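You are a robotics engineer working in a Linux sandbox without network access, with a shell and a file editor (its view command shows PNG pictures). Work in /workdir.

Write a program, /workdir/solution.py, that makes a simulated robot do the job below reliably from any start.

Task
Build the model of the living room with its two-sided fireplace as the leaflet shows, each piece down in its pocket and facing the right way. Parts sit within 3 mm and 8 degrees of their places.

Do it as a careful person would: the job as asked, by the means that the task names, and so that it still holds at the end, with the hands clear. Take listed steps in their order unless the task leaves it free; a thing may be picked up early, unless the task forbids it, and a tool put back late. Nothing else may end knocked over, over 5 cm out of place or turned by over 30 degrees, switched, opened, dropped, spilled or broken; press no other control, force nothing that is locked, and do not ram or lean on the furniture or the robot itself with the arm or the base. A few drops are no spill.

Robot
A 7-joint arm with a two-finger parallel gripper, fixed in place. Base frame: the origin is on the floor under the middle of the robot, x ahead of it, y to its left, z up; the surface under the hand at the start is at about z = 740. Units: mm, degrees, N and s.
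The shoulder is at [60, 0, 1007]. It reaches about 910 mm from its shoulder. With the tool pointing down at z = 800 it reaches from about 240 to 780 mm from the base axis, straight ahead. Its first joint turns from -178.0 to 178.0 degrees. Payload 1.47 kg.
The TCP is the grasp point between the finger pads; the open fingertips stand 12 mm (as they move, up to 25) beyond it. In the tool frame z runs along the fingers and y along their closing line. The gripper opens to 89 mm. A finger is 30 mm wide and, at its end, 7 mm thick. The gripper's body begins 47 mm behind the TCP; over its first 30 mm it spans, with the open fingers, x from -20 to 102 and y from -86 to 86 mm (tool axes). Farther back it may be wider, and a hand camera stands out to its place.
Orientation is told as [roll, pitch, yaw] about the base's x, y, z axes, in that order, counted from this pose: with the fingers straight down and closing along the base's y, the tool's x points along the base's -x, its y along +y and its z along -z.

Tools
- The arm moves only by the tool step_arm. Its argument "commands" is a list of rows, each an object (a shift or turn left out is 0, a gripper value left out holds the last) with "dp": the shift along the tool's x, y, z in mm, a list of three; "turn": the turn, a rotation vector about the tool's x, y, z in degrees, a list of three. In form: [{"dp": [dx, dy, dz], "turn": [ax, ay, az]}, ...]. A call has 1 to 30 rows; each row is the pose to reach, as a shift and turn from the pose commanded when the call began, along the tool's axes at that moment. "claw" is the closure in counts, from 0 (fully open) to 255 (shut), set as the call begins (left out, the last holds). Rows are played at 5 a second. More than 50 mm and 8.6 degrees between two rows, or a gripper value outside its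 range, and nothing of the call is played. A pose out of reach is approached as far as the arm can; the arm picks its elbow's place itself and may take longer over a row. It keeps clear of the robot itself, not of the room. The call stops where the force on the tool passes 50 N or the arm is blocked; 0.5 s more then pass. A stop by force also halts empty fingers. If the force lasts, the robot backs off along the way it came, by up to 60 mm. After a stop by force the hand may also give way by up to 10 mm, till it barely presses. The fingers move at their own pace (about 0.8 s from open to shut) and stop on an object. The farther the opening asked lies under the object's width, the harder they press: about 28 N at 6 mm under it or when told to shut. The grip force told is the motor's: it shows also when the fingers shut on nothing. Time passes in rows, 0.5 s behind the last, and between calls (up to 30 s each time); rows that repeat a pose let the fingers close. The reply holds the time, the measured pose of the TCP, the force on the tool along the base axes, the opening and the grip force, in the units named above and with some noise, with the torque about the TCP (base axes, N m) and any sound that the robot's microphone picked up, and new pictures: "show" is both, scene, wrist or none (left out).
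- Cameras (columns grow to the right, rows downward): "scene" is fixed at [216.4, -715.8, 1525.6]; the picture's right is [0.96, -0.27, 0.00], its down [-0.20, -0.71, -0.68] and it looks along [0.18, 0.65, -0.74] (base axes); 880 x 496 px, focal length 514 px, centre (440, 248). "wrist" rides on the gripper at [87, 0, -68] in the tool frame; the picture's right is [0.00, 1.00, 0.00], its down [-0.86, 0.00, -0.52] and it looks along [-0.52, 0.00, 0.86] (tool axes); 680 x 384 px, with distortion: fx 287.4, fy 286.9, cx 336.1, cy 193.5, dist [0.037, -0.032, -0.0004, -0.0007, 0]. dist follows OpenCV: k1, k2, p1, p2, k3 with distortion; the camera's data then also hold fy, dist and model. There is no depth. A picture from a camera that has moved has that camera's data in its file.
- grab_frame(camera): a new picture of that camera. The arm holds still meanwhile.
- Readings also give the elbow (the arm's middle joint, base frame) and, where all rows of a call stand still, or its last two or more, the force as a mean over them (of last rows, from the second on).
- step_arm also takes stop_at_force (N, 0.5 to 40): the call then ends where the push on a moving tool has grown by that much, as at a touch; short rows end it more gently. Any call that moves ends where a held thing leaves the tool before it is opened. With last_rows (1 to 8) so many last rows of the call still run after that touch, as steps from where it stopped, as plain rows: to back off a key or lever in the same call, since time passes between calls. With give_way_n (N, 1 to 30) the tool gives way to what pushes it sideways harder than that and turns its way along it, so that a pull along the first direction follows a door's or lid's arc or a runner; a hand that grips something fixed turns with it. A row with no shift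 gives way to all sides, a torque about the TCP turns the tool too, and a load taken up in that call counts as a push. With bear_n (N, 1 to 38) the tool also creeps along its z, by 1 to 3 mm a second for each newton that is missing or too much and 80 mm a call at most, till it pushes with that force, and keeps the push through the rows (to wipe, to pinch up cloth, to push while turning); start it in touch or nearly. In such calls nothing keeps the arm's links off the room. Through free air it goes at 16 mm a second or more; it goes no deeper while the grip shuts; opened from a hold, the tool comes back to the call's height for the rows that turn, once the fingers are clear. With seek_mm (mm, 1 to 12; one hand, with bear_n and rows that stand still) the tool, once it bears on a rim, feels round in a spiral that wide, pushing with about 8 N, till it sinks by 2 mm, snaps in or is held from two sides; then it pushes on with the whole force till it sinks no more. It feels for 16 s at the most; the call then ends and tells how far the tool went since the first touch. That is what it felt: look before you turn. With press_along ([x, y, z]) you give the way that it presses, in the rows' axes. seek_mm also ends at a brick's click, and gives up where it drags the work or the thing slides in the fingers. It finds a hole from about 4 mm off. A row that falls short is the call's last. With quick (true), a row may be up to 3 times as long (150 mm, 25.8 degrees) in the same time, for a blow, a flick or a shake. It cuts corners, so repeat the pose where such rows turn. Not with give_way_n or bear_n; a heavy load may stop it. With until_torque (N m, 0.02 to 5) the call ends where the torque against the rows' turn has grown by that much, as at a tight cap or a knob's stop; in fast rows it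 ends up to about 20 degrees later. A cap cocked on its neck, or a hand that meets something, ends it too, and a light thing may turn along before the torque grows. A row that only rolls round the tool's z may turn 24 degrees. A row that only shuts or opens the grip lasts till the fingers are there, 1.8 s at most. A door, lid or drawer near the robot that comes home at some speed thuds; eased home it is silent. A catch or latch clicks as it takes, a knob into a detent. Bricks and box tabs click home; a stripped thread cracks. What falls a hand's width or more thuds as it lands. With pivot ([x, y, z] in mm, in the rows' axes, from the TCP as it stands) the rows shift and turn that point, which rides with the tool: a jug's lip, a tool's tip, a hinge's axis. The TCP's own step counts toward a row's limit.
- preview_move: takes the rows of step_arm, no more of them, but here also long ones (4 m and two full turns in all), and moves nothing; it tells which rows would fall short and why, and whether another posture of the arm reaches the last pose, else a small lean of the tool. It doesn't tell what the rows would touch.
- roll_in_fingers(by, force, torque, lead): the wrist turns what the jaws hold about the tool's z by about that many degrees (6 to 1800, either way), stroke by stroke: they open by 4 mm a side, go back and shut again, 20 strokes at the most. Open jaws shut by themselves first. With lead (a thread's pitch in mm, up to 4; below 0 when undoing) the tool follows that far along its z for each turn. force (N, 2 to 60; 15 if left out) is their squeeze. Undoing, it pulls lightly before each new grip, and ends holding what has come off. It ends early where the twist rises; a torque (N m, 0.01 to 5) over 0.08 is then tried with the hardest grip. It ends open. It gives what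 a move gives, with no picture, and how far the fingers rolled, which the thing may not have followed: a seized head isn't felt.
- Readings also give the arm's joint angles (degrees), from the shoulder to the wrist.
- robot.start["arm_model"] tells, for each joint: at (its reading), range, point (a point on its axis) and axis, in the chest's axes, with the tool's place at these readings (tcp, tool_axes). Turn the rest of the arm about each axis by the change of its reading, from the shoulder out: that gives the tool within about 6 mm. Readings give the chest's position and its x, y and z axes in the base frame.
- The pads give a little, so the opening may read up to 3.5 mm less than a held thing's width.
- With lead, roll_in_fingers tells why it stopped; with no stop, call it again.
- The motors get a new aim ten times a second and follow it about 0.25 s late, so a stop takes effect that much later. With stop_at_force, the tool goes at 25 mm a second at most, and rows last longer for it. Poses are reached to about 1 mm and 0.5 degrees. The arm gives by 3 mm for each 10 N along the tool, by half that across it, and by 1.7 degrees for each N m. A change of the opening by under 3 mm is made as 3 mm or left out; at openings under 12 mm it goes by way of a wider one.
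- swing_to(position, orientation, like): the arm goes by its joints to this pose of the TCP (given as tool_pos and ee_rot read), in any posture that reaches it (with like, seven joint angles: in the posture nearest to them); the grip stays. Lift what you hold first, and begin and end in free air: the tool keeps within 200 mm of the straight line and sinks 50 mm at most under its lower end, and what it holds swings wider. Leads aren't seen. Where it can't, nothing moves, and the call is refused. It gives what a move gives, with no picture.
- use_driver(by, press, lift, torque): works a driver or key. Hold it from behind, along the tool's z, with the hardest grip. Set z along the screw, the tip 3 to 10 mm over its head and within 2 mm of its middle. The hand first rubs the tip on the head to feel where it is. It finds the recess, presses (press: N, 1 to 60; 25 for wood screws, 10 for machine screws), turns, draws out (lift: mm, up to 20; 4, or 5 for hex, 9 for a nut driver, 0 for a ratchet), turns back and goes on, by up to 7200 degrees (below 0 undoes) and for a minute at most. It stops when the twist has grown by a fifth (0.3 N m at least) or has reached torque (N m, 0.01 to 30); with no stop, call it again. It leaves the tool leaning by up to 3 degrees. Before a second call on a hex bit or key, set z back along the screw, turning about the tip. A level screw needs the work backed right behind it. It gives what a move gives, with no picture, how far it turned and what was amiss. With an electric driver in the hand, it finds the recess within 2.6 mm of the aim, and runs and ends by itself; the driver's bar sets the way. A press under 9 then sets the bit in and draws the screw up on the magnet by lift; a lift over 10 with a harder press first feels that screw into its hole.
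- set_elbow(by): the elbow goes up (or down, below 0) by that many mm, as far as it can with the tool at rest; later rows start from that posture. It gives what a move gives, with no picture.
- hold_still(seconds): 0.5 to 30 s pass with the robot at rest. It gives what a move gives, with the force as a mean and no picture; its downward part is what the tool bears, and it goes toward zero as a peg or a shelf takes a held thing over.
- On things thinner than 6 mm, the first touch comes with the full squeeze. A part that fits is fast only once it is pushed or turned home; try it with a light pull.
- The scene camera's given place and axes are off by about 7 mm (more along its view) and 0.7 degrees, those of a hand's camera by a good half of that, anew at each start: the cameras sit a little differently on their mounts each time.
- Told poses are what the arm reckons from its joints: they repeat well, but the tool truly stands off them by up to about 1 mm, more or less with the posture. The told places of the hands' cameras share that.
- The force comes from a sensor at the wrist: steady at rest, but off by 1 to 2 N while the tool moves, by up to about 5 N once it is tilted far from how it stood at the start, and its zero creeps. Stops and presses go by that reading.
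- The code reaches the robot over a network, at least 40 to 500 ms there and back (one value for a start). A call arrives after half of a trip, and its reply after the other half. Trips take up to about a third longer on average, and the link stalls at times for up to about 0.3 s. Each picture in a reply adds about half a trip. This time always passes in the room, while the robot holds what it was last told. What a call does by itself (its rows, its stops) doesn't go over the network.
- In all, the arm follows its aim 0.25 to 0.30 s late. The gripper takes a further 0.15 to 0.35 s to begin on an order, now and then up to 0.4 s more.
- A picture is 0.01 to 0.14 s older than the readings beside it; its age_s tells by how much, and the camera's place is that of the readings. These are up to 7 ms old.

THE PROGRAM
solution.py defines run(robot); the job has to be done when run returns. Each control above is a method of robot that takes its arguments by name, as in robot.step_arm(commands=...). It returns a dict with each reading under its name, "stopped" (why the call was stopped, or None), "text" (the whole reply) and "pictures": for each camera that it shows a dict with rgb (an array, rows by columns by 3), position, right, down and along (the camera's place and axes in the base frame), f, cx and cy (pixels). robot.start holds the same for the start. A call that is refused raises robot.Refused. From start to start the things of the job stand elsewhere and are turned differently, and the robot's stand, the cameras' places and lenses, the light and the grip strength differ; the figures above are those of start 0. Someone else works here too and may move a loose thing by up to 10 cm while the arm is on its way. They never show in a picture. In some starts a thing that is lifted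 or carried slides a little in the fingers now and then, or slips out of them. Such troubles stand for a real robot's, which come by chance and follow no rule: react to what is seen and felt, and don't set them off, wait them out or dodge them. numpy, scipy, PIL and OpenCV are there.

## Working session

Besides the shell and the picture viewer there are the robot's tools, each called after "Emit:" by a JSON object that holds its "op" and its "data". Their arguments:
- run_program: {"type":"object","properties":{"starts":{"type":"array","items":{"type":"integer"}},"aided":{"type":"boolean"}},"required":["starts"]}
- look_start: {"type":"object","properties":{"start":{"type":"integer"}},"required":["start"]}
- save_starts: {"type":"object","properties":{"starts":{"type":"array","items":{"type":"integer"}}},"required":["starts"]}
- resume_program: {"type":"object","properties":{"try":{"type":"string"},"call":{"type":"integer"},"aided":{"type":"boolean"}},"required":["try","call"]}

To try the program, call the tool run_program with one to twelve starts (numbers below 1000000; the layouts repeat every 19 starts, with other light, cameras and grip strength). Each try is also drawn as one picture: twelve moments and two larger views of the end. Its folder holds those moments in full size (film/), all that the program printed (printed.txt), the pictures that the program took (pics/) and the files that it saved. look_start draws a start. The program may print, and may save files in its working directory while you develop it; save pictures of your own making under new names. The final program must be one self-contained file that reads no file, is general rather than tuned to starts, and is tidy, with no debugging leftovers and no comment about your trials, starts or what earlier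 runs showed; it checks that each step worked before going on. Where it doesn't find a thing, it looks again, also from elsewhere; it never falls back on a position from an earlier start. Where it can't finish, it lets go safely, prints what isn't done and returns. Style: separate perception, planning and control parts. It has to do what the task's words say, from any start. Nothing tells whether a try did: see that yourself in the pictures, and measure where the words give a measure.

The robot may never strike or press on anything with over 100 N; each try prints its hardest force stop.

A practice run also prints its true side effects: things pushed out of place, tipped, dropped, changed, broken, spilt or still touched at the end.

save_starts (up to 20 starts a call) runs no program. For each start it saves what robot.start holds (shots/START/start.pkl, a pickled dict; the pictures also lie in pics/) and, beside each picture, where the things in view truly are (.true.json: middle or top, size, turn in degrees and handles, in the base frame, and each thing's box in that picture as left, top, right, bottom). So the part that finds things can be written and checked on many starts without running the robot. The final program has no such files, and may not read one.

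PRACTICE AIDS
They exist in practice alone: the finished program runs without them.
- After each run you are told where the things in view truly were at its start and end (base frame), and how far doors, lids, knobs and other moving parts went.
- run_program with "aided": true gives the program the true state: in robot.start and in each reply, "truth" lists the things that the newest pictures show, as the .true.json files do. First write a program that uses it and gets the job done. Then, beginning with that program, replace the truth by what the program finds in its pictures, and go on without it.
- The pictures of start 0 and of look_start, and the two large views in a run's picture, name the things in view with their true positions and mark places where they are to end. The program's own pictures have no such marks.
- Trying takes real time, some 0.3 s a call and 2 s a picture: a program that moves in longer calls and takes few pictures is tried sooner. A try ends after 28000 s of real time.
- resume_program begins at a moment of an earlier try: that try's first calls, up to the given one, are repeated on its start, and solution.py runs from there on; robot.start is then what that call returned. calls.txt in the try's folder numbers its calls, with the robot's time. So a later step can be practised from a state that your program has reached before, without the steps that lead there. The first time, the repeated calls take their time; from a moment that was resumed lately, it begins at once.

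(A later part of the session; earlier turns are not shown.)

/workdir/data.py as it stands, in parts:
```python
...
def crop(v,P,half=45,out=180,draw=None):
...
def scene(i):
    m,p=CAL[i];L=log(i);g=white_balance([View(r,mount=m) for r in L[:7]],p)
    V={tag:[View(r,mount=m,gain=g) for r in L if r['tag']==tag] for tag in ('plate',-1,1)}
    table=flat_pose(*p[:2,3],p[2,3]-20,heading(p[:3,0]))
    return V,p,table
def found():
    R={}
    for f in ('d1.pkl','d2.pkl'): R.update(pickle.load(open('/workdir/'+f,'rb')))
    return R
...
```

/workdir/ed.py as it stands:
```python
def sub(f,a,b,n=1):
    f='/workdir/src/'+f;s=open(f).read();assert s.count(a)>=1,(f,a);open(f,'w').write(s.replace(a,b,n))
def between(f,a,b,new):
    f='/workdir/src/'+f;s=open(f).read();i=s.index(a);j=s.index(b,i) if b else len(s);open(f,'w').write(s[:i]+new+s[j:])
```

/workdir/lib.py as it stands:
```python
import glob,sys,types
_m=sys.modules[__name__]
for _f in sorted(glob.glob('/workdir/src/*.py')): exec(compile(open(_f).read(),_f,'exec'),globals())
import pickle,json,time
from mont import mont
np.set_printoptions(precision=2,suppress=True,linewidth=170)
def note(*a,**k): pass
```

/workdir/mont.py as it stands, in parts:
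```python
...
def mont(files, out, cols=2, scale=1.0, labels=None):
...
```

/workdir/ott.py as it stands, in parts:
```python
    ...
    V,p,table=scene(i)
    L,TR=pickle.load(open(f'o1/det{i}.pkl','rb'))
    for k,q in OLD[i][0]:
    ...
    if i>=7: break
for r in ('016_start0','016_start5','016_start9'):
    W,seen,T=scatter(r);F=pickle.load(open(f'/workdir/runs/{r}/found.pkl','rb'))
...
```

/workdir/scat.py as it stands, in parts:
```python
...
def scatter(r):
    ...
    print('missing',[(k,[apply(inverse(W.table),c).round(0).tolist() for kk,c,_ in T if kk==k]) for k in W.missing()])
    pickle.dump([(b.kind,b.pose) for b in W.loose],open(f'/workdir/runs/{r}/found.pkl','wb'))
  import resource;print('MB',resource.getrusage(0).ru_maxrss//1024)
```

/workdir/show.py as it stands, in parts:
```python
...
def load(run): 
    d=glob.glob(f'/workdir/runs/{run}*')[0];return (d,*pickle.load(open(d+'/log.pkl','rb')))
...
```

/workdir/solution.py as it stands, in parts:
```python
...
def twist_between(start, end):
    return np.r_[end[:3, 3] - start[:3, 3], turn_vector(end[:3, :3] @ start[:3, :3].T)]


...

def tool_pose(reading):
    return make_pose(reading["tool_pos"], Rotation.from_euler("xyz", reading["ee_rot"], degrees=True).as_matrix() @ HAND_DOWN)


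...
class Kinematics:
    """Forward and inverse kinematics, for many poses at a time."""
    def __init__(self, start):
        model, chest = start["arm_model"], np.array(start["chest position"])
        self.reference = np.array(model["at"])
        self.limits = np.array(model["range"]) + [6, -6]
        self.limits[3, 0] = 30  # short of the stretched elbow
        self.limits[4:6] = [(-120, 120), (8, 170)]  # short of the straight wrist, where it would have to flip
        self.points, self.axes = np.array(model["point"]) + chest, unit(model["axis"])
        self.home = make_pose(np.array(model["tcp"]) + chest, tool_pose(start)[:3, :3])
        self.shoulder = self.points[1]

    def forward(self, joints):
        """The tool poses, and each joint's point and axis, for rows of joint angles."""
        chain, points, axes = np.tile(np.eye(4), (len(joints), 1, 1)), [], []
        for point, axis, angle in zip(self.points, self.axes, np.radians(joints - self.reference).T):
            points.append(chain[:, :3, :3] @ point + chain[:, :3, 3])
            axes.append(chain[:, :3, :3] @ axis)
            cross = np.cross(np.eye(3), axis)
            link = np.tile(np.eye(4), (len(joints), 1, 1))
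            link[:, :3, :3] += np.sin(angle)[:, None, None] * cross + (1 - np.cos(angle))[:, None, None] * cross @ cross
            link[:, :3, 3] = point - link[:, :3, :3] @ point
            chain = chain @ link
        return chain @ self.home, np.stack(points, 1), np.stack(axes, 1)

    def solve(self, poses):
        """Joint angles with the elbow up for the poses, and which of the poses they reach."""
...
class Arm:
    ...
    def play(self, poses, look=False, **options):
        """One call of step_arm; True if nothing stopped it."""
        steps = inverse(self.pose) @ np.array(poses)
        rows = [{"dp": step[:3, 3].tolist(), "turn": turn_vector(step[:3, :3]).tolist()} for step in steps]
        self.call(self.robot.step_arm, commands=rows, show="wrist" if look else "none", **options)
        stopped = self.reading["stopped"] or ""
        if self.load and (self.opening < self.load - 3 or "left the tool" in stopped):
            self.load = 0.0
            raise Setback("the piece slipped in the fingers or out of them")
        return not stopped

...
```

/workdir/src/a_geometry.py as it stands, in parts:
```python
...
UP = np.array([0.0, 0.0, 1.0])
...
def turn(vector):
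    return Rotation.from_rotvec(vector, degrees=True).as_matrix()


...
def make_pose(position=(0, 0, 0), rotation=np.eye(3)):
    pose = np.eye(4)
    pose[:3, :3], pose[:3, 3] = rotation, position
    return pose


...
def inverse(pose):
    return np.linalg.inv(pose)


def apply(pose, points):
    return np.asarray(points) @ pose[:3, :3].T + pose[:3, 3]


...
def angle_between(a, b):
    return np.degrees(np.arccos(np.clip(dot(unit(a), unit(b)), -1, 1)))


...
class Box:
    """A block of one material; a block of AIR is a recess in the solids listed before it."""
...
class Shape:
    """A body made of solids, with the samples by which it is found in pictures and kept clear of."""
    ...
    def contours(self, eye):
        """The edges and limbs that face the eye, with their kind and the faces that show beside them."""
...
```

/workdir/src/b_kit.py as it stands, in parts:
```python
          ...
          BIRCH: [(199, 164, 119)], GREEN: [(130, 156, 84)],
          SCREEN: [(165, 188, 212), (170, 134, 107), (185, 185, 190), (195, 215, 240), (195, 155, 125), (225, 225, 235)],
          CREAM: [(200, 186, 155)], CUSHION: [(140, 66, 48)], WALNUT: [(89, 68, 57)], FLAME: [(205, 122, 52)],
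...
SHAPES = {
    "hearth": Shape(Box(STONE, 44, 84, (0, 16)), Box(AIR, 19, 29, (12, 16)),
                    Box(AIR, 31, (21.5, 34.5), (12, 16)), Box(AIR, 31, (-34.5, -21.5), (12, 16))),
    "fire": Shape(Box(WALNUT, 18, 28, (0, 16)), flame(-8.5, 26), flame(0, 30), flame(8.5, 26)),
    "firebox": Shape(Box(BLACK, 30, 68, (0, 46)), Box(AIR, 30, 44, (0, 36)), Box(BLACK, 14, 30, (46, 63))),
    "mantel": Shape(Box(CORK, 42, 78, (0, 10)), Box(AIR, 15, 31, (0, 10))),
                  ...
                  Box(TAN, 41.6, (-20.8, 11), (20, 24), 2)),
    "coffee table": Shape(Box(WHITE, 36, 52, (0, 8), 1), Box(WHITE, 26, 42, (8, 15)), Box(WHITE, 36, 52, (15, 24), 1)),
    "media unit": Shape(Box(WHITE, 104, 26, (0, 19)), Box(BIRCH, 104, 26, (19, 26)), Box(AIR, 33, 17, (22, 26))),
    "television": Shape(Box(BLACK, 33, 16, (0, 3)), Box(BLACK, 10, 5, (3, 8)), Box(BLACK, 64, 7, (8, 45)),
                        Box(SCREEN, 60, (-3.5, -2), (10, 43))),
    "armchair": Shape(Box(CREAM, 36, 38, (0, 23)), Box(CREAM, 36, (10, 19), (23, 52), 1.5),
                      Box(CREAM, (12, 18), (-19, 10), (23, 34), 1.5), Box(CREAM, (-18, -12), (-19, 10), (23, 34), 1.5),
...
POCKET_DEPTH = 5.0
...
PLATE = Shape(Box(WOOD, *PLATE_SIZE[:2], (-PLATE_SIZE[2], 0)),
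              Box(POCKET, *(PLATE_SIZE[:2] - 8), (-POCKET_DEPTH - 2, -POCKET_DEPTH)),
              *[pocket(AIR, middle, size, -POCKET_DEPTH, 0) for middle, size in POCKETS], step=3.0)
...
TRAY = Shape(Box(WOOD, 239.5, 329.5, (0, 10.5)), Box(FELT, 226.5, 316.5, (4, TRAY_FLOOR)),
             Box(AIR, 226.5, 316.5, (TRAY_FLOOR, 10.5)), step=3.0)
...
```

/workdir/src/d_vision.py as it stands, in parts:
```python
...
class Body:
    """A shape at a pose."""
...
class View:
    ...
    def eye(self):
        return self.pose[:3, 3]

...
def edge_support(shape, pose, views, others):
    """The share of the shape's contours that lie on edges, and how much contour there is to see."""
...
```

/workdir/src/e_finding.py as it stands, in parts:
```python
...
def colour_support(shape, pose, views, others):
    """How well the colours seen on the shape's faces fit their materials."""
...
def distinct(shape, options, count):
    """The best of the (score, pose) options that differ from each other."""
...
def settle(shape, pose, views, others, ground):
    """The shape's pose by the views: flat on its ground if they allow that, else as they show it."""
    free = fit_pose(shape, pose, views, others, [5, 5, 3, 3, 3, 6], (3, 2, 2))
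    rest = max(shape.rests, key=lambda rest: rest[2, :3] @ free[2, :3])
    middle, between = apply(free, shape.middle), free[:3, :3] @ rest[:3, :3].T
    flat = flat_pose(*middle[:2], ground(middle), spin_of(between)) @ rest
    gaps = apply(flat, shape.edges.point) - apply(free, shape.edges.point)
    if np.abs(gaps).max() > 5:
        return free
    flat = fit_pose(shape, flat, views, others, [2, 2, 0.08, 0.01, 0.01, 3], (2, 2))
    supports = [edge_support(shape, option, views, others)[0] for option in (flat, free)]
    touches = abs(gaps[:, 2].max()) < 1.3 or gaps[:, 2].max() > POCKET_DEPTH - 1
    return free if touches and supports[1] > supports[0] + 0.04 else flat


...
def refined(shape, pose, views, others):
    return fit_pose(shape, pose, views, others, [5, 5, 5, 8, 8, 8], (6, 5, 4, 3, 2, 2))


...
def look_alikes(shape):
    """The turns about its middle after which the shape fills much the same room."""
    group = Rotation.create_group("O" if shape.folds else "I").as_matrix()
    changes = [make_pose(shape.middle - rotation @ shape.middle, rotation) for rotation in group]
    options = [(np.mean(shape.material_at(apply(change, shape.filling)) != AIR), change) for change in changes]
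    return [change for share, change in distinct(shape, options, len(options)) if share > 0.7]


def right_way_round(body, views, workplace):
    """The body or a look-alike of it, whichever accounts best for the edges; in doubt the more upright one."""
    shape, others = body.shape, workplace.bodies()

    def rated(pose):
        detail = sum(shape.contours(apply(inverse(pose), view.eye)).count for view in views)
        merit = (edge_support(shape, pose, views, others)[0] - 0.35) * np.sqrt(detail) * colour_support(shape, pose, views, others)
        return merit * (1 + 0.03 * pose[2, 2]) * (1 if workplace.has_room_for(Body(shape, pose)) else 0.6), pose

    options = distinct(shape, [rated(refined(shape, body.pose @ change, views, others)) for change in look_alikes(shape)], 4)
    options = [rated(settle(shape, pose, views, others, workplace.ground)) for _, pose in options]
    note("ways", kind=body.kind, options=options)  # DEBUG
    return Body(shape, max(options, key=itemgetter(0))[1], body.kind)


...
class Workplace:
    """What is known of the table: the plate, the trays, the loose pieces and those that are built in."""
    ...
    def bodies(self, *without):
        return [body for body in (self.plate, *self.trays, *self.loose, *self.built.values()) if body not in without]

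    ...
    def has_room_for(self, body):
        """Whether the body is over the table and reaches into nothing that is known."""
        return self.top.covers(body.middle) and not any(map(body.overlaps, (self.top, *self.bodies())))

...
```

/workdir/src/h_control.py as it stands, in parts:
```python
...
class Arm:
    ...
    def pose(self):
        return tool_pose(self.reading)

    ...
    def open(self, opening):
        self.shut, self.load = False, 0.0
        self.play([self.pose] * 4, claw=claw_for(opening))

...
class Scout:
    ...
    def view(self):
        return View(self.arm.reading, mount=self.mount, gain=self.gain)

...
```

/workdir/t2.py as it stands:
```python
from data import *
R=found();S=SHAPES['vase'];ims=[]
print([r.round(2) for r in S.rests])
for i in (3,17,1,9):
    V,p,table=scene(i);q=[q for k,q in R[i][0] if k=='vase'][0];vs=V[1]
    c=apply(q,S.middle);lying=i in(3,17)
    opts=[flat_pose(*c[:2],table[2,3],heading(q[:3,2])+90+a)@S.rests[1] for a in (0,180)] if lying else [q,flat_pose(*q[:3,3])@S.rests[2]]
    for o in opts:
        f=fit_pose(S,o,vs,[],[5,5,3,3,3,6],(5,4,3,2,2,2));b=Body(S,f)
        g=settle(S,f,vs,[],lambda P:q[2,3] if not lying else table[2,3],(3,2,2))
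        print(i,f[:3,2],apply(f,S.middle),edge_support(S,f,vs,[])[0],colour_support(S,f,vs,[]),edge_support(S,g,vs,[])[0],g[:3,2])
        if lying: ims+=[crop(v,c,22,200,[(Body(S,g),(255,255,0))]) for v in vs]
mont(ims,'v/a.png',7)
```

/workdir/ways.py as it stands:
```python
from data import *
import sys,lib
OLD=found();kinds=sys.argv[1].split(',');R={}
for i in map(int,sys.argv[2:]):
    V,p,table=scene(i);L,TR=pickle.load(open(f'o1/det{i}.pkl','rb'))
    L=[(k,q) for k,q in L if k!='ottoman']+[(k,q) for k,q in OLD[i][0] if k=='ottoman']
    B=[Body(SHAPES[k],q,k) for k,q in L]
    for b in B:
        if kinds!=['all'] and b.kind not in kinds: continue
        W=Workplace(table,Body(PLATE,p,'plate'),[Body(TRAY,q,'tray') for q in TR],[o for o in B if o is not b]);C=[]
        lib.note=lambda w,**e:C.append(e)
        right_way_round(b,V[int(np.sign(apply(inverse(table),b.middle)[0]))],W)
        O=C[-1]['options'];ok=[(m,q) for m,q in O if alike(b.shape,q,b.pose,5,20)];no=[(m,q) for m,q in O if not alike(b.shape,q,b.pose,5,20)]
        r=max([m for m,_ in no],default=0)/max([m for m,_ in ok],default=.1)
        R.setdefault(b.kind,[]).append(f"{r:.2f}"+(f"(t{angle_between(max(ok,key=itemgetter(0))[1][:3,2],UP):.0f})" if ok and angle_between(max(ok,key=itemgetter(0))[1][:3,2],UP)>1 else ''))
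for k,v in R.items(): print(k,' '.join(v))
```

```bash
cd /workdir && export OMP_NUM_THREADS=1 OPENBLAS_NUM_THREADS=1; python3 - <<'EOF'
from ed import *
sub('b_kit.py','Shape(Box(WHITE, 36, 52, (0, 8), 1), Box(WHITE, 26, 42, (8, 15)), Box(WHITE, 36, 52, (15, 24), 1))','Shape(Box(WHITE, 36, 52, (0, 8)), Box(BLACK, 14, 30, (8, 14)), Box(WHITE, 36, 52, (14, 24), 1.3))')
EOF
cat > t.py <<'EOF'
from data import *
K='television';S=SHAPES[K];ims=[]
for i in range(19):
    V,p,table=scene(i);L,TR=pickle.load(open(f'o1/det{i}.pkl','rb'));q=[q for k,q in L if k==K][0];V=V[int(np.sign(apply(inverse(table),q[:3,3])[0]))];O=[Body(SHAPES[k],g) for k,g in L if k!=K]
    print(i,' | '.join(f"{angle_between(g[:3,2],UP):.0f} s{edge_support(S,g,V,O)[0]:.2f} c{colour_support(S,g,V,O):.2f}" for g in [refined(S,q@c,V,O) for c in look_alikes(S)]))
    if i in (4,8,18): ims+=[crop(v,apply(q,S.middle),42,180) for v in V]
mont(ims,'v/a.png',7)
EOF
python3 t.py;  cat o1/scat.txt
```

```text
0 1 s0.82 c0.58 | 0 s0.80 c0.87 | 170 s0.38 c0.43 | 170 s0.41 c0.63
1 0 s0.83 c0.58 | 0 s0.77 c0.91 | 180 s0.50 c0.46 | 180 s0.38 c0.78
2 2 s0.85 c0.42 | 1 s0.84 c0.72 | 172 s0.51 c0.29 | 168 s0.52 c0.50
3 6 s0.73 c0.49 | 5 s0.70 c0.86 | 175 s0.45 c0.40 | 166 s0.43 c0.73
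4 1 s0.74 c0.58 | 0 s0.68 c0.86 | 179 s0.50 c0.48 | 180 s0.50 c0.73
5 0 s0.84 c0.54 | 0 s0.78 c0.93 | 179 s0.49 c0.43 | 180 s0.54 c0.79
6 1 s0.82 c0.36 | 1 s0.83 c0.71 | 171 s0.49 c0.25 | 169 s0.49 c0.47
7 1 s0.81 c0.57 | 0 s0.79 c0.94 | 179 s0.48 c0.46 | 180 s0.54 c0.79
8 0 s0.78 c0.63 | 0 s0.73 c0.90 | 180 s0.50 c0.53 | 180 s0.50 c0.77
9 0 s0.80 c0.54 | 0 s0.78 c0.90 | 180 s0.51 c0.43 | 180 s0.57 c0.77
10 2 s0.83 c0.50 | 0 s0.87 c0.85 | 166 s0.53 c0.33 | 168 s0.55 c0.61
11 1 s0.86 c0.54 | 0 s0.86 c0.85 | 168 s0.41 c0.36 | 169 s0.44 c0.62
12 1 s0.79 c0.49 | 0 s0.80 c0.76 | 170 s0.49 c0.37 | 168 s0.45 c0.56
13 0 s0.73 c0.49 | 0 s0.74 c0.81 | 179 s0.37 c0.41 | 168 s0.43 c0.55
14 1 s0.80 c0.56 | 0 s0.78 c0.89 | 180 s0.53 c0.47 | 180 s0.59 c0.76
15 1 s0.86 c0.55 | 0 s0.84 c0.88 | 179 s0.41 c0.53 | 179 s0.40 c0.67
16 1 s0.84 c0.51 | 0 s0.86 c0.84 | 167 s0.50 c0.34 | 167 s0.50 c0.56
17 1 s0.83 c0.53 | 0 s0.79 c0.85 | 175 s0.45 c0.50 | 178 s0.46 c0.68
18 0 s0.84 c0.65 | 0 s0.79 c0.90 | 180 s0.58 c0.51 | 180 s0.58 c0.75
== 016_start0
  U - ottoman 0.39>0.75 d1 tilt 90/90  10s
  U - chimney 0.34>0.89 d1 tilt 69/69  11s
  U TAKEN mantel 0.72>0.72 d1 tilt 0/0  15s
  U - vase 0.42>0.46 d999 tilt 103/0  17s
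  U - ottoman 0.38>0.71 d1 tilt 88/90  20s
  U - seat 0.37>0.69 d0 tilt 90/90  21s
  U - coffee table 0.29>0.33 d470 tilt 109/92  22s
  U - seat 0.24>0.25 d10 tilt 95/90  23s
  U - seat 0.24>0.37 d1 tilt 0/90  24s
  U - chimney 0.44>0.81 d1 tilt 69/69  28s
  U - vase 0.42>0.53 d999 tilt 39/0  30s
  U - ottoman 0.37>0.53 d1 tilt 89/90  31s
  U - coffee table 0.34>0.35 d465 tilt 21/92  32s
```

View /workdir/v/a.png

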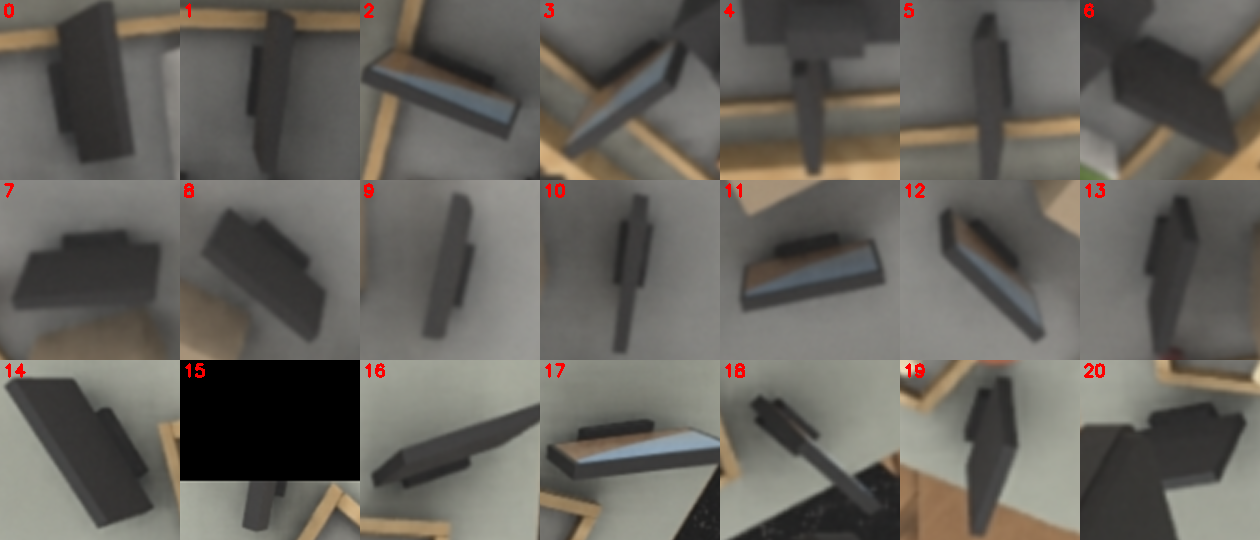

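```bash
cd /workdir && export OMP_NUM_THREADS=1 OPENBLAS_NUM_THREADS=1; python3 - <<'EOF'
from ed import *
sub('b_kit.py','[(165, 188, 212), (170, 134, 107), (185, 185, 190), (195, 215, 240), (195, 155, 125), (225, 225, 235)]','[(160, 185, 212), (170, 134, 107), (190, 212, 240), (195, 155, 125)]')
sub('e_finding.py','''        merit = (edge_support(shape, pose, views, others)[0] - 0.35) * np.sqrt(detail) * colour_support(shape, pose, views, others)
''','''        merit = (edge_support(shape, pose, views, others)[0] - 0.35) * np.sqrt(detail) * colour_support(shape, pose, views, others) ** 2
''')
EOF
cat > t.py <<'EOF'
from data import *
K='television';D=[]
for i in (0,4,5,8,18,1):
    V,p,table=scene(i);L,TR=pickle.load(open(f'o1/det{i}.pkl','rb'));q=[q for k,q in L if k==K][0];V=V[int(np.sign(apply(inverse(table),q[:3,3])[0]))];O=[Body(SHAPES[k],g) for k,g in L if k!=K];D.append((q,V,O))
from scat import *
for r in ('016_start0','016_start9'):
    W,seen,T=scatter(r);F=pickle.load(open(f'runs/{r}/found.pkl','rb'))
    for k,q in F:
        if k==K: D.append((q,seen[min(seen,key=lambda p:np.linalg.norm(apply(W.table,[*p,0])-q[:3,3]))],W.bodies()+[Body(SHAPES[k],g) for k,g in F if k!=K]))
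def shape(x): return Shape(Box(BLACK,x[0],x[1],(0,x[2])),Box(BLACK,x[3],x[4],(x[2],x[5])),Box(BLACK,64,x[6],(x[5],45)),Box(SCREEN,x[7],(-x[6]/2,-2),(x[8],x[9])))
x=np.array([33,16,3,10,5,8,7,60,10,43.])
def cost(x,pr=False):
    s=shape(x);r=np.array([edge_support(s,q,V,O)[0] for q,V,O in D])
    if pr: print(x,r,flush=True)
    return -r.sum()
for rep in range(2):
    s=shape(x);D=[(refined(s,q,V,O),V,O) for q,V,O in D];best=cost(x,True)
    for k in range(10):
        for d in (1,-1):
            while True:
                y=x.copy();y[k]+=d*(.5 if k in(2,6,8,9,5) else 1);c=cost(y)
                if c<best-.01: x,best=y,c
                else: break
cost(x,True);s=shape(x)
mont([crop(v,apply(q,s.middle),42,250,[(Body(s,q),(0,255,255))]) for q,V,O in D[-3:] for v in V[:5]],'v/a.png',5)
EOF
python3 t.py;  grep -v " - " o1/scat.txt
```

```text
[33. 16.  3. 10.  5.  8.  7. 60. 10. 43.] [0.8  0.68 0.78 0.73 0.79 0.77 0.73 0.62]
[33.  16.   2.5 10.   5.   8.   7.  60.  10.  43. ] [0.8  0.68 0.78 0.73 0.79 0.77 0.75 0.63]
[33.  16.   2.5 10.   5.   8.   7.  60.  10.  43. ] [0.8  0.68 0.78 0.73 0.79 0.77 0.75 0.63]
== 016_start0
  U TAKEN mantel 0.72>0.72 d1 tilt 0/0  15s
  T TAKEN chimney 0.89>0.89 d1 tilt 69/69  50s
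  T TAKEN armchair 0.74>0.74 d1 tilt 148/148  51s
  T TAKEN coffee table 0.63>0.63 d1 tilt 92/92  52s
  T TAKEN ottoman 0.45>0.79 d1 tilt 88/90  54s
  T TAKEN television 0.30>0.56 d1 tilt 95/96  55s
```

View /workdir/v/a.png

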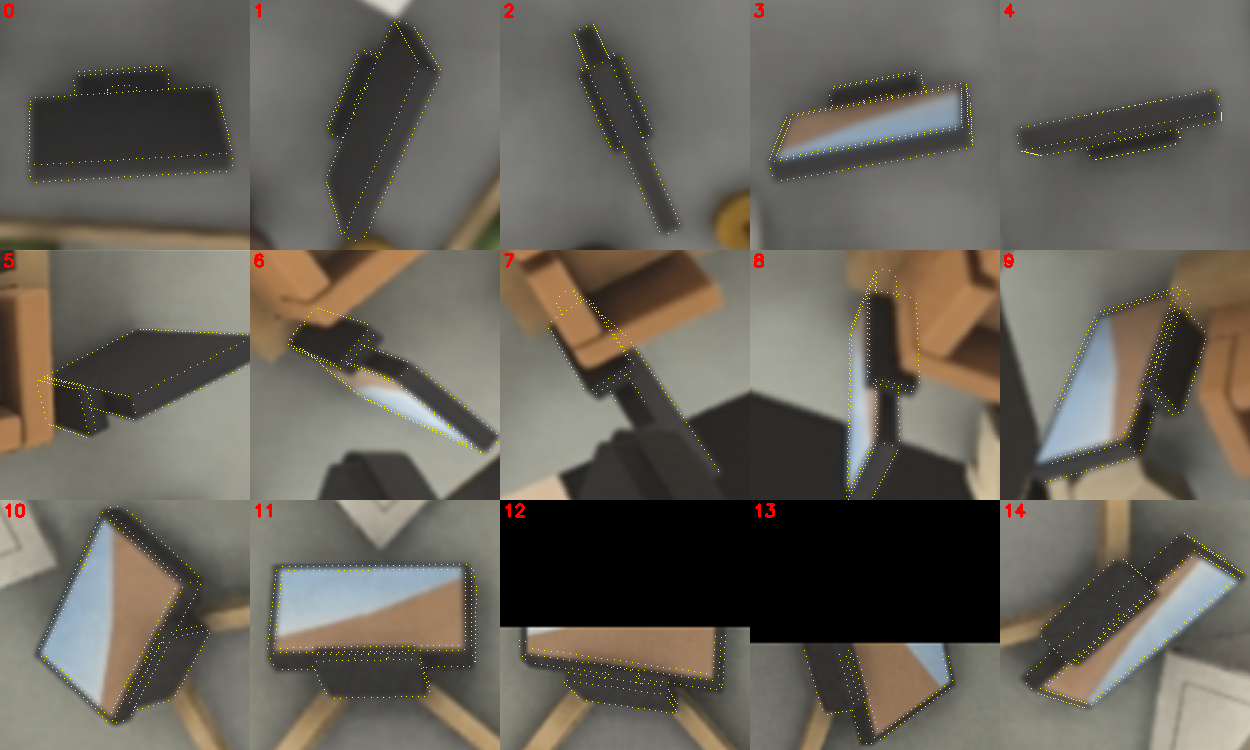

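```bash
cd /workdir && export OMP_NUM_THREADS=1 OPENBLAS_NUM_THREADS=1; python3 - <<'EOF'
s=open('t.py').read();s=s[:s.index('for rep in')]
s+='''
for x in [(33,16,3,10,5,8,7,60,10,43),(33,16,6,10,5,8,7,60,10,43),(33,16,7,10,5,8,7,60,10,43),(33,16,7.9,10,5,8,7,60,10,43),(32,16,7.9,10,5,8,7,60,10,43),(32,16,6.9,10,5,7,7,60,10,43),(32,16,6.9,10,5,7,7,59,10,43),(32,16,6.9,10,5,7,7,58,10,42),(32,16,6.9,10,5,7,7,59,9.5,42.5),(32,16,7.9,10,5,8,7,59,10.5,42.5)]:
    s=shape(x);print(x,np.array([edge_support(s,refined(s,q,V,O),V,O)[0] for q,V,O in D]))
mont([crop(v,apply(q,[0,0,10]),30,250) for q,V,O in D[-2:] for v in V[:5]],'v/a.png',5)
im=cv2.imread('v/a.png');cv2.imwrite('v/a.png',(255*(im/255)**.6*1.4).clip(0,255).astype(np.uint8))
'''
open('t2.py','w').write(s)
EOF
python3 t2.py;  grep -v " - " o1/scat.txt
```

```text
(33, 16, 3, 10, 5, 8, 7, 60, 10, 43) [0.8  0.68 0.78 0.73 0.79 0.77 0.73 0.62]
(33, 16, 6, 10, 5, 8, 7, 60, 10, 43) [0.8  0.68 0.77 0.74 0.8  0.77 0.77 0.67]
(33, 16, 7, 10, 5, 8, 7, 60, 10, 43) [0.79 0.67 0.76 0.74 0.8  0.76 0.78 0.68]
(33, 16, 7.9, 10, 5, 8, 7, 60, 10, 43) [0.8  0.71 0.8  0.77 0.83 0.8  0.76 0.66]
(32, 16, 7.9, 10, 5, 8, 7, 60, 10, 43) [0.81 0.7  0.81 0.78 0.84 0.8  0.78 0.67]
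(32, 16, 6.9, 10, 5, 7, 7, 60, 10, 43) [0.81 0.71 0.83 0.78 0.85 0.81 0.8  0.71]
(32, 16, 6.9, 10, 5, 7, 7, 59, 10, 43) [0.81 0.71 0.83 0.78 0.85 0.81 0.8  0.71]
(32, 16, 6.9, 10, 5, 7, 7, 58, 10, 42) [0.81 0.71 0.83 0.78 0.85 0.81 0.8  0.7 ]
(32, 16, 6.9, 10, 5, 7, 7, 59, 9.5, 42.5) [0.81 0.71 0.83 0.78 0.85 0.81 0.81 0.72]
(32, 16, 7.9, 10, 5, 8, 7, 59, 10.5, 42.5) [0.81 0.7  0.81 0.78 0.84 0.8  0.77 0.67]
== 016_start0
  U TAKEN mantel 0.72>0.72 d1 tilt 0/0  15s
  T TAKEN chimney 0.89>0.89 d1 tilt 69/69  50s
  T TAKEN armchair 0.74>0.74 d1 tilt 148/148  51s
  T TAKEN coffee table 0.63>0.63 d1 tilt 92/92  52s
  T TAKEN ottoman 0.45>0.79 d1 tilt 88/90  54s
  T TAKEN television 0.30>0.56 d1 tilt 95/96  55s
  T TAKEN pedestal 0.71>0.63 d0 tilt 180/180  73s
  T TAKEN ottoman 0.71>0.71 d1 tilt 88/90  75s
  T TAKEN seat 0.70>0.69 d0 tilt 90/90  76s
  T TAKEN vase 0.65>0.65 d999 tilt 66/0  79s
  T TAKEN plant 0.58>0.63 d999 tilt 86/0  79s
```

View /workdir/v/a.png

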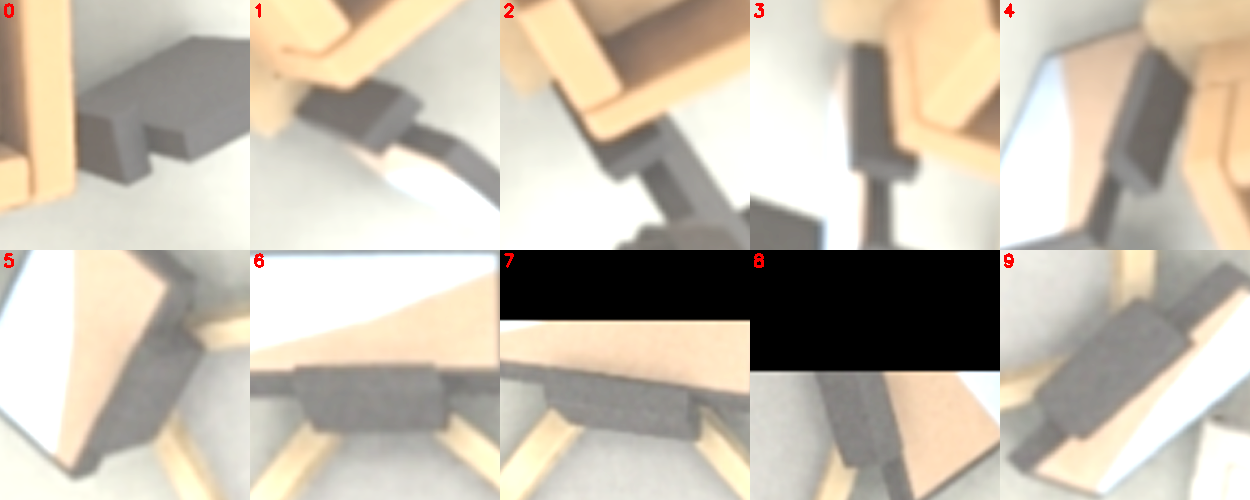

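```bash
cd /workdir && export OMP_NUM_THREADS=1 OPENBLAS_NUM_THREADS=1; pkill -f scat.py; python3 - <<'EOF'
from ed import *
between('b_kit.py','    "television": Shape','    "armchair": Shape','''    "television": Shape(Box(BLACK, 32, 16, (0, 7)), Box(BLACK, 64, 7, (7, 45)), Box(SCREEN, 59, (-3.5, -2), (9.5, 42.5))),
''')
sub('b_kit.py','(190, 212, 240), (195, 155, 125)]','(190, 212, 240), (195, 155, 125), (205, 213, 218)]')
EOF
(python3 scat.py 016_start5 016_start0 > o1/scat.txt 2>&1 &) ; python3 scat.py 016_start9 | grep -v "U - "; python3 det.py 0 1 3 17; grep -v "U - " o1/scat.txt
```

```text
== 016_start9
  U TAKEN ottoman 0.81>0.81 d1 tilt 0/0  10s
  U TAKEN seat 0.73>0.71 d1 tilt 0/0  11s
  U TAKEN mantel 0.64>0.64 d0 tilt 15/166  12s
  U TAKEN lamp 0.73>0.73 d999 tilt 0/0  16s
  T TAKEN television 0.52>0.52 d1 tilt 111/111  40s
  T - coffee table 0.27>0.44 d838 tilt 2/180  41s
  T - coffee table 0.27>0.44 d838 tilt 2/180  53s
  T TAKEN ottoman 0.82>0.82 d0 tilt 88/90  67s
  T TAKEN armchair 0.71>0.71 d0 tilt 111/111  68s
  T TAKEN plant 0.63>0.63 d999 tilt 91/0  68s
  T TAKEN pedestal 0.58>0.58 d1 tilt 81/82  68s
  T - coffee table 0.24>0.52 d738 tilt 180/180  69s
  T - coffee table 0.24>0.52 d738 tilt 180/180  76s
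missing [('fire', [[-900.0, -260.0, -725.0]]), ('chimney', [[-327.0, -433.0, -724.0]]), ('coffee table', [[175.0, -26.0, -728.0]]), ('vase', [])]
MB 628
0 missing [] 36 s; best rejected (np.float64(0.22), 'chimney')
   fire U 0.54 0.54 tilt 0.0 
   vase U 0.64 0.66 tilt 1.5 
1 missing [] 33 s; best rejected (np.float64(0.44), 'fire')
   firebox U 0.58 0.55 tilt 0.0 
   fire T 0.47 0.44 tilt 0.0 
3 missing [] 41 s; best rejected (np.float64(0.69), 'vase')
   television U 0.61 0.56 tilt 0.0 [-0.9 -2.4 -0.6 -5.   2.1 -1.2]
   window U 0.53 0.53 tilt 1.1 
   fire T 0.45 0.44 tilt 0.0 
   vase T 0.69 0.68 tilt 88.2 [-0.2  0.2  1.9  3.3  4.1  0.1]
17 missing [] 39 s; best rejected (np.float64(0.76), 'vase')
   window U 0.53 0.52 tilt 0.0 
   firebox U 0.52 0.52 tilt 5.4 
   fire T 0.49 0.49 tilt 0.0 
   vase T 0.76 0.76 tilt 87.9 [-0.1  0.2  1.9  4.9 -0.1  0.1]
MB 613
== 016_start5
  U TAKEN plant 0.69>0.69 d999 tilt 0/0  8s
  U TAKEN coffee table 0.86>0.86 d0 tilt 13/13  13s
  U TAKEN mantel 0.64>0.63 d1 tilt 0/0  24s
  T TAKEN chimney 0.73>0.73 d1 tilt 90/90  43s
  T TAKEN ottoman 0.69>0.69 d2 tilt 93/90  45s
  T TAKEN seat 0.62>0.62 d1 tilt 90/90  46s
  T TAKEN television 0.43>0.44 d1 tilt 46/46  47s
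  T TAKEN armchair 0.70>0.69 d1 tilt 90/90  62s
  T TAKEN ottoman 0.69>0.69 d2 tilt 180/180  64s
  T TAKEN vase 0.61>0.61 d999 tilt 77/0  66s
  T TAKEN lamp 0.68>0.67 d999 tilt 78/0  77s
  T - fire 0.30>0.30 d18 tilt 157/90  82s
missing [('fire', [[-103.0, -51.0, 29.0]]), ('pedestal', [[-61.0, -9.0, 32.0]])]
== 016_start0
  U TAKEN mantel 0.72>0.72 d1 tilt 0/0  10s
  T TAKEN chimney 0.89>0.89 d1 tilt 69/69  42s
  T TAKEN armchair 0.74>0.74 d1 tilt 148/148  43s
  T TAKEN ottoman 0.45>0.79 d1 tilt 88/90  45s
  T TAKEN television 0.40>0.62 d1 tilt 95/96  46s
  T TAKEN lamp 0.73>0.73 d999 tilt 67/0  56s
  T TAKEN coffee table 0.63>0.63 d1 tilt 91/92  66s
  T TAKEN pedestal 0.71>0.63 d0 tilt 180/180  82s
  T TAKEN ottoman 0.71>0.71 d1 tilt 88/90  85s
  T TAKEN seat 0.70>0.69 d0 tilt 90/90  86s
  T TAKEN vase 0.65>0.65 d999 tilt 68/0  88s
  T TAKEN plant 0.58>0.63 d999 tilt 86/0  89s
  T TAKEN fire 0.59>0.59 d1 tilt 88/90  92s
missing []
MB 639
```

```bash
cd /workdir && export OMP_NUM_THREADS=1 OPENBLAS_NUM_THREADS=1; python3 - <<'EOF'
from ed import *
sub('e_finding.py','''    touches = abs(gaps[:, 2].max()) < 1.3 or gaps[:, 2].max() > POCKET_DEPTH - 1
    return free if touches and supports[1] > supports[0] + 0.04 else flat
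''','''    return free if supports[1] > supports[0] + 0.04 else flat
''')
EOF
(python3 ways.py ottoman,vase,television,"coffee table" $(seq 0 18) > o1/w1.txt 2>&1 &) ;python3 ott.py | tail -7; python3 det.py 3 17 2; sleep 100; cat o1/w1.txt
```

```text
L7 0 tilt 0 z 12.6 s 0.90 a 156 c 0.84 | tilt 178 z 8.6 s 0.90 a 309 c 0.87
016_start0 90 tilt 88 z 12.7 s 0.84 a 329 c 0.93 | tilt 86 z 12.7 s 0.79 a 330 c 0.93
016_start0 90 tilt 88 z 12.5 s 0.84 a 323 c 0.84 | tilt 85 z 12.5 s 0.75 a 320 c 0.85
016_start5 90 tilt 90 z 13.9 s 0.88 a 322 c 0.85 | tilt 90 z 13.6 s 0.80 a 332 c 0.85
016_start5 180 tilt 180 z 11.5 s 0.90 a 282 c 0.84 | tilt 0 z 15.9 s 0.87 a 162 c 0.83
016_start9 0 tilt 0 z 12.6 s 0.89 a 165 c 0.90 | tilt 179 z 8.7 s 0.89 a 327 c 0.91
016_start9 90 tilt 89 z 13.3 s 0.88 a 329 c 0.93 | tilt 87 z 13.2 s 0.82 a 327 c 0.92
3 missing [] 49 s; best rejected (np.float64(0.69), 'vase')
   television U 0.61 0.66 tilt 5.2 
   window U 0.53 0.53 tilt 1.1 
   fire T 0.45 0.44 tilt 0.0 
   vase T 0.69 0.68 tilt 88.2 [-0.2  0.2  1.9  3.3  4.1  0.1]
17 missing [] 41 s; best rejected (np.float64(0.76), 'vase')
   window U 0.53 0.52 tilt 0.0 
   firebox U 0.52 0.52 tilt 5.4 
   fire T 0.49 0.49 tilt 0.0 
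   vase T 0.76 0.76 tilt 87.9 [-0.1  0.2  1.9  4.9 -0.1  0.1]
2 missing [] 31 s; best rejected (np.float64(0.24), 'chimney')
   fire U 0.56 0.56 tilt 1.4 
   vase U 0.69 0.69 tilt 5.3 [ 1.7 -1.3  0.8 -3.4 -4.   0. ]
MB 616
coffee table 0.91 0.98 0.95 1.00 1.01 0.93 0.89 0.94 0.95 0.93 0.93 0.88 0.88 1.02 0.86 0.99 0.87 0.92 0.88
television 0.41 0.43 0.27 0.35(t5) 0.48(t1) 0.35 0.21 0.36 0.51 0.33 0.29 0.33 0.36 0.30 0.38 0.40 0.31 0.37 0.50
vase 0.50(t1) 0.37 0.50(t5) 0.67(t88) 0.57 0.50 0.45 0.48 0.49 0.45 0.49(t2) 0.48 0.49 0.53 0.50 0.73 0.41 0.60(t88) 0.50
ottoman 0.50 0.52 0.51 0.51 0.48 0.51 0.49 0.54 0.50 0.50 0.49 0.50 0.51 0.52 0.50 0.51 0.50 0.50 0.53 0.50 0.49 0.50 0.49 0.49 0.52 0.49 0.54 0.57 0.52 0.52 0.50 0.52 0.48 0.50 0.52 0.52 0.52 0.51
```

```bash
cd /workdir && export OMP_NUM_THREADS=1 OPENBLAS_NUM_THREADS=1; python3 - <<'EOF'
from ed import *
sub('e_finding.py','''    return free if supports[1] > supports[0] + 0.04 else flat
''','''    hovering = gaps[:, 2].max() < -2 and np.ptp(gaps[:, 2]) < 1.5
    return free if supports[1] > supports[0] + 0.04 and not hovering else flat
''')
sub('e_finding.py','np.sqrt(detail)','detail')
sub('e_finding.py','(1 + 0.03 * pose[2, 2])','(1 + 0.06 * pose[2, 2])')
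sub('b_kit.py','Shape(Box(WHITE, 36, 52, (0, 8)), Box(BLACK, 14, 30, (8, 14)), Box(WHITE, 36, 52, (14, 24), 1.3))','Shape(Box(WHITE, 36, 52, (0, 8), 1), Box(BLACK, 14, 30, (8, 14)), Box(WHITE, 36, 52, (14, 24), 1))')
EOF
(python3 ways.py all $(seq 0 9) > o1/w1.txt 2>&1 &) ; python3 ways.py all $(seq 10 18); python3 ott.py | tail -4; sleep 30; cat o1/w1.txt
```

```text
hearth 0.43 0.43 0.43 0.42 0.44 0.43 0.43 0.42 0.43
media unit 0.09 0.10 0.10 0.09 0.09 0.07 0.08 0.09 0.10
coffee table 0.89 0.87 0.92 0.86 0.89 1.01 0.87 0.91 0.91
plant 0.00 0.00 0.00 0.00 0.00 0.00 0.00 0.00 0.00
seat 0.44 0.46 0.39 0.42 0.39 0.38 0.37 0.33 0.32 0.26 0.34 0.46 0.25 0.43 0.33 0.28 0.29 0.36
armchair 0.16 0.17 0.16 0.20 0.16 0.17 0.16 0.17 0.16 0.18 0.14 0.20 0.17 0.17 0.12 0.13 0.21 0.13
corner 0.57 0.53 0.59 0.56 0.53 0.48 0.61 0.55 0.48
fire 0.00 0.00 0.00 0.00(t1) 0.00 0.00 0.00 0.00 0.00
chimney 0.72 0.69 0.72 0.70 0.75 0.71 0.72 0.73 0.76
mantel 0.89 0.89 0.89 0.89 0.89 0.89 0.89 0.89 0.89
lamp 0.00 0.00 0.00 0.00 0.00 0.00 0.00 0.00 0.00
pedestal 0.00 0.00 0.00 0.00 0.00 0.00 0.00 0.00 0.00
television 0.27 0.32 0.33 0.28 0.41 0.41 0.30 0.34 0.54
firebox 0.00 0.00(t5) 0.00 0.00 0.00 0.00 0.00 0.00(t5) 0.00
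vase 0.51(t2) 0.48 0.46 0.46 0.44 0.76 0.39 0.61(t88) 0.45
window 0.00 0.00 0.00 0.00 0.00 0.00 0.00 0.00 0.00
ottoman 0.41 0.41 0.41 0.40 0.43 0.40 0.45 0.47 0.43 0.43 0.41 0.44 0.40 0.42 0.44 0.43 0.43 0.42
016_start5 90 tilt 90 z 13.9 s 0.88 a 322 c 0.85 | tilt 90 z 13.6 s 0.80 a 332 c 0.85
016_start5 180 tilt 180 z 11.5 s 0.90 a 282 c 0.84 | tilt 0 z 12.6 s 0.65 a 160 c 0.81
016_start9 0 tilt 0 z 12.6 s 0.89 a 165 c 0.90 | tilt 179 z 8.7 s 0.89 a 327 c 0.91
016_start9 90 tilt 89 z 13.3 s 0.88 a 329 c 0.93 | tilt 87 z 13.2 s 0.82 a 327 c 0.92
hearth 0.43 0.42 0.43 0.47 0.41 0.42 0.42 0.44 0.41 0.46
media unit 0.08 0.09 0.09 0.09 0.11 0.09 0.09 0.09 0.08 0.10
coffee table 0.85 0.89 0.93 0.88 0.82(t1) 0.85 0.88 0.88 0.86 0.89
plant 0.00 0.00 0.00 0.00 0.00 0.00 0.00 0.00 0.00 0.00
seat 0.43 0.39 0.38 0.32 0.25 0.40 0.47 0.30 0.31 0.40 0.34 0.35 0.37 0.33 0.32 0.40 0.33 0.41 0.34(t1) 0.35
armchair 0.18 0.08 0.11 0.15 0.12 0.18 0.17 0.14 0.12 0.09 0.20 0.24 0.20 0.19 0.15 0.23 0.08 0.03 0.26 0.22
corner 0.59 0.53 0.59 0.53 0.60 0.53 0.44 0.52 0.66 0.50
fire 0.00 0.00 0.00(t1) 0.00 0.00 0.00 0.00 0.00 0.00(t2) 0.00
chimney 0.76 0.69 0.71 0.72 0.70 0.74 0.70 0.78 0.70 0.71
mantel 0.89 0.89 0.89 0.89 0.89 0.89 0.89 0.89 0.89 0.89
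lamp 0.00 0.00 0.00 0.00 0.00 0.00 0.00 0.00 0.00 0.00
window 0.00 0.00 0.00 0.00(t1) 0.00 0.00 0.00 0.00 0.00 0.00
television 0.40 0.45 0.23 0.42(t5) 0.51(t1) 0.38 0.18 0.39 0.54 0.38
vase 0.51(t1) 0.33 0.47(t5) 0.63(t88) 0.50 0.45 0.45 0.42 0.43 0.37
firebox 0.00 0.00 0.00 0.00 0.00 0.00 0.00 0.00 0.00 0.00
pedestal 0.00 0.00 0.00 0.00 0.00 0.00 0.00 0.00 0.00 0.00
ottoman 0.42 0.43 0.42 0.43 0.40 0.42 0.41 0.43 0.41 0.41 0.41 0.41 0.43 0.43 0.41 0.42 0.43 0.42 0.44 0.41
```

```bash
cd /workdir && export OMP_NUM_THREADS=1 OPENBLAS_NUM_THREADS=1; cat > t.py <<'EOF'
from data import *
K='coffee table';S=SHAPES[K];ims=[];flip=make_pose([0,0,24],turn([180,0,0]))
for i in (2,4,12,15,17):
    V,p,table=scene(i);L,TR=pickle.load(open(f'o1/det{i}.pkl','rb'));q=[q for k,q in L if k==K][0];V=V[int(np.sign(apply(inverse(table),q[:3,3])[0]))]
    W=Workplace(table,Body(PLATE,p,'plate'),[Body(TRAY,q,'tray') for q in TR],[Body(SHAPES[k],g) for k,g in L if k!=K]);O=W.bodies()
    print(i,' | '.join(f"{angle_between(g[:3,2],UP):.0f} z{apply(g,S.middle)[2]-table[2,3]:.1f} s{edge_support(S,g,V,O)[0]:.2f} c{colour_support(S,g,V,O):.2f} d{sum(S.contours(apply(inverse(g), v.eye)).count for v in V)}" for g in [settle(S,refined(S,q@c,V,O),V,O,W.ground) for c in (np.eye(4),flip)]))
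EOF
python3 t.py
```

```text
2 0 z16.9 s0.86 c0.94 d1548 | 180 z15.8 s0.88 c0.94 d1548
4 1 z16.3 s0.85 c0.97 d1578 | 180 z16.6 s0.81 c0.97 d1591
12 0 z16.9 s0.85 c0.97 d1591 | 180 z16.6 s0.85 c0.98 d1592
15 0 z16.9 s0.88 c0.93 d1431 | 179 z15.9 s0.91 c0.93 d1552
17 0 z17.0 s0.83 c0.96 d1590 | 180 z16.7 s0.84 c0.96 d1589
```

```bash
cd /workdir && export OMP_NUM_THREADS=1 OPENBLAS_NUM_THREADS=1; python3 - <<'EOF'
from ed import *
between('e_finding.py','        detail = sum(shape.contours','    options = distinct(shape, [rated','''        support, amount = edge_support(shape, pose, views, others)
        detail = np.sqrt(amount * sum(shape.contours(apply(inverse(pose), view.eye)).count for view in views))
        likely = (1 + 0.075 * pose[2, 2]) * (1 if workplace.has_room_for(Body(shape, pose)) else 0.5)
        return (support - 0.35) * detail * colour_support(shape, pose, views, others) ** 2 * likely, pose

''')
EOF
(python3 ways.py "ottoman,vase,coffee table,chimney,corner" $(seq 0 9) > o1/w1.txt 2>&1 &) ; python3 ways.py "ottoman,vase,coffee table,chimney,corner" $(seq 10 18);  sleep 25; cat o1/w1.txt
```

```text
coffee table 0.84 0.83 0.87 0.82 0.84 0.87 0.83 0.87 0.86
corner 0.59 0.59 0.64 0.59 0.60 0.50 0.65 0.60 0.49
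chimney 0.70 0.68 0.70 0.67 0.71 0.69 0.69 0.70 0.72
vase 0.52(t2) 0.53 0.45 0.42 0.43 0.79(t1) 0.43 0.63(t88) 0.49
ottoman 0.53 0.52 0.52 0.52 0.55 0.54 0.58 0.61 0.56 0.52 0.52 0.53 0.52 0.53 0.54 0.54 0.55 0.53
coffee table 0.82 0.85 0.88 0.85 0.77(t1) 0.80 0.84 0.84 0.81 0.85
corner 0.63 0.57 0.65 0.54 0.63 0.55 0.45 0.56 0.69 0.51
chimney 0.72 0.66 0.69 0.69 0.67 0.71 0.67 0.74 0.67 0.69
vase 0.55(t1) 0.36 0.45(t5) 0.60(t88) 0.46 0.41(t1) 0.49 0.39 0.45 0.35
ottoman 0.53 0.55 0.53 0.57 0.51 0.54 0.51 0.59 0.55 0.53 0.52 0.55 0.54 0.54 0.53 0.56 0.53 0.53 0.55 0.52
```

```bash
cd /workdir && export OMP_NUM_THREADS=1 OPENBLAS_NUM_THREADS=1; cat > joints.py <<'EOF'
from show import *
for r in sys.argv[1:]:
    d,LOG,CALLS,st=load(r);K=Kinematics(st);J=np.array([c[2]['joint angles'] for c in CALLS if 'joint angles' in c[2]]);C=[c for c in CALLS if 'joint angles' in c[2]]
    M,ok=K.solve([tool_pose(c[2]) for c in C])
    print(r,'J3',J[::len(J)//25,2].round().astype(int),'max dev',np.abs(J-M)[3:].max(0).round(),'unreached',(~ok).sum())
    for i in range(1,len(CALLS)):
        n,kw,res=CALLS[i]
        if n=='step_arm' and not res['stopped'] and 'tool_pos' in CALLS[i-1][2]:
            row=kw['commands'][-1];want=tool_pose(CALLS[i-1][2])@make_pose(row['dp'],turn(row['turn']));e=twist_between(want,tool_pose(res))
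            if np.linalg.norm(e[:3])>8 or np.linalg.norm(e[3:])>3: print('  short',i+1,e.round(),np.round(res['joint angles']),res['text'][:200].replace('\n',' | '))
print(st['arm_model']['range'])
EOF
python3 joints.py 015_start2 015_start3 015_start6 015_start8 016_start0 016_start5 016_start9; grep -l preview_move dev/* runs/*/solution.py | head
```

```text
015_start2 J3 [ 1 51 66 18 60 44 78 46 65 53 36 23 16 21 30 50 20 26  7 43 58 44 73 23 16 35] max dev [87. 67. 99.  4. 98. 22. 69.] unreached 0
015_start3 J3 [  2 -12 -24 -26 -15  -8 -16 -32 -62   5  57  32  45  15  34  15  16 -17  10 104  99  77  99  55  18  62] max dev [168. 110. 151.   9. 194.  58. 144.] unreached 0
015_start6 J3 [  2  72  38  22  42  30  29  32  40  45  24  16  20  36  32  31 -10  14  12  14  -6  -5   8  19  44  57] max dev [ 93.  46. 102.   2.  85.  22.  54.] unreached 0
  short 93 [  0.   1. -16.  -0.   0.   0.] [ 24.  18.  29. 119. -12.  46.  10.] time_s: 284.8 | tool_pos: [376.6, 395.0, 840.8] | ee_rot: [-0.1, 0.4, -130.2] | force: [0.5, 0.4, 2.9] | mean force: [-0.15, -0.19, 1.64] | ft_torque: [0.03, -0.09, 0.0] | gripper_width: 42.0 | grip_force: 27.9 | joi
015_start8 J3 [  13   64  105   61   40 -111  -47  -13  -23  -17  -47  -24  -16   33   28   18  -16  -43  -42 -128  -41  -21  -85  -58   49  -40] max dev [162.  98. 154.   6.  88.  42.  63.] unreached 0
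016_start0 J3 [-16  -2  44  51  30  49 107 122  57  51  66  68  65 131 152 100  50  36  56  51   8 131 100 100  94] max dev [166. 109. 167.   7.  90.  41.  63.] unreached 0
016_start5 J3 [ -59  -57  -44  -57  -59  -74  -71  -71  -44  -35  -25  -32  -32  -59  -23  -66  -36  -40  -43  -49  -95 -142  -26  -24  -13 -111  -81] max dev [164. 126. 142.   7.  89.  31.  60.] unreached 0
016_start9 J3 [-17 -18   7  15 -11 -16  11   2  -4   9   7 -22 -19 -31 -27 -14 -28 -16 -30 -44 -32 -48 -18 -47  -1   2 -29] max dev [106.  22. 101.   2.  52.  13.  38.] unreached 0
[[-175.0, 175.0], [-116.0, 118.0], [-175.0, 175.0], [-3.0, 181.0], [-175.0, 175.0], [-95.0, 178.0], [-175.0, 175.0]]
```

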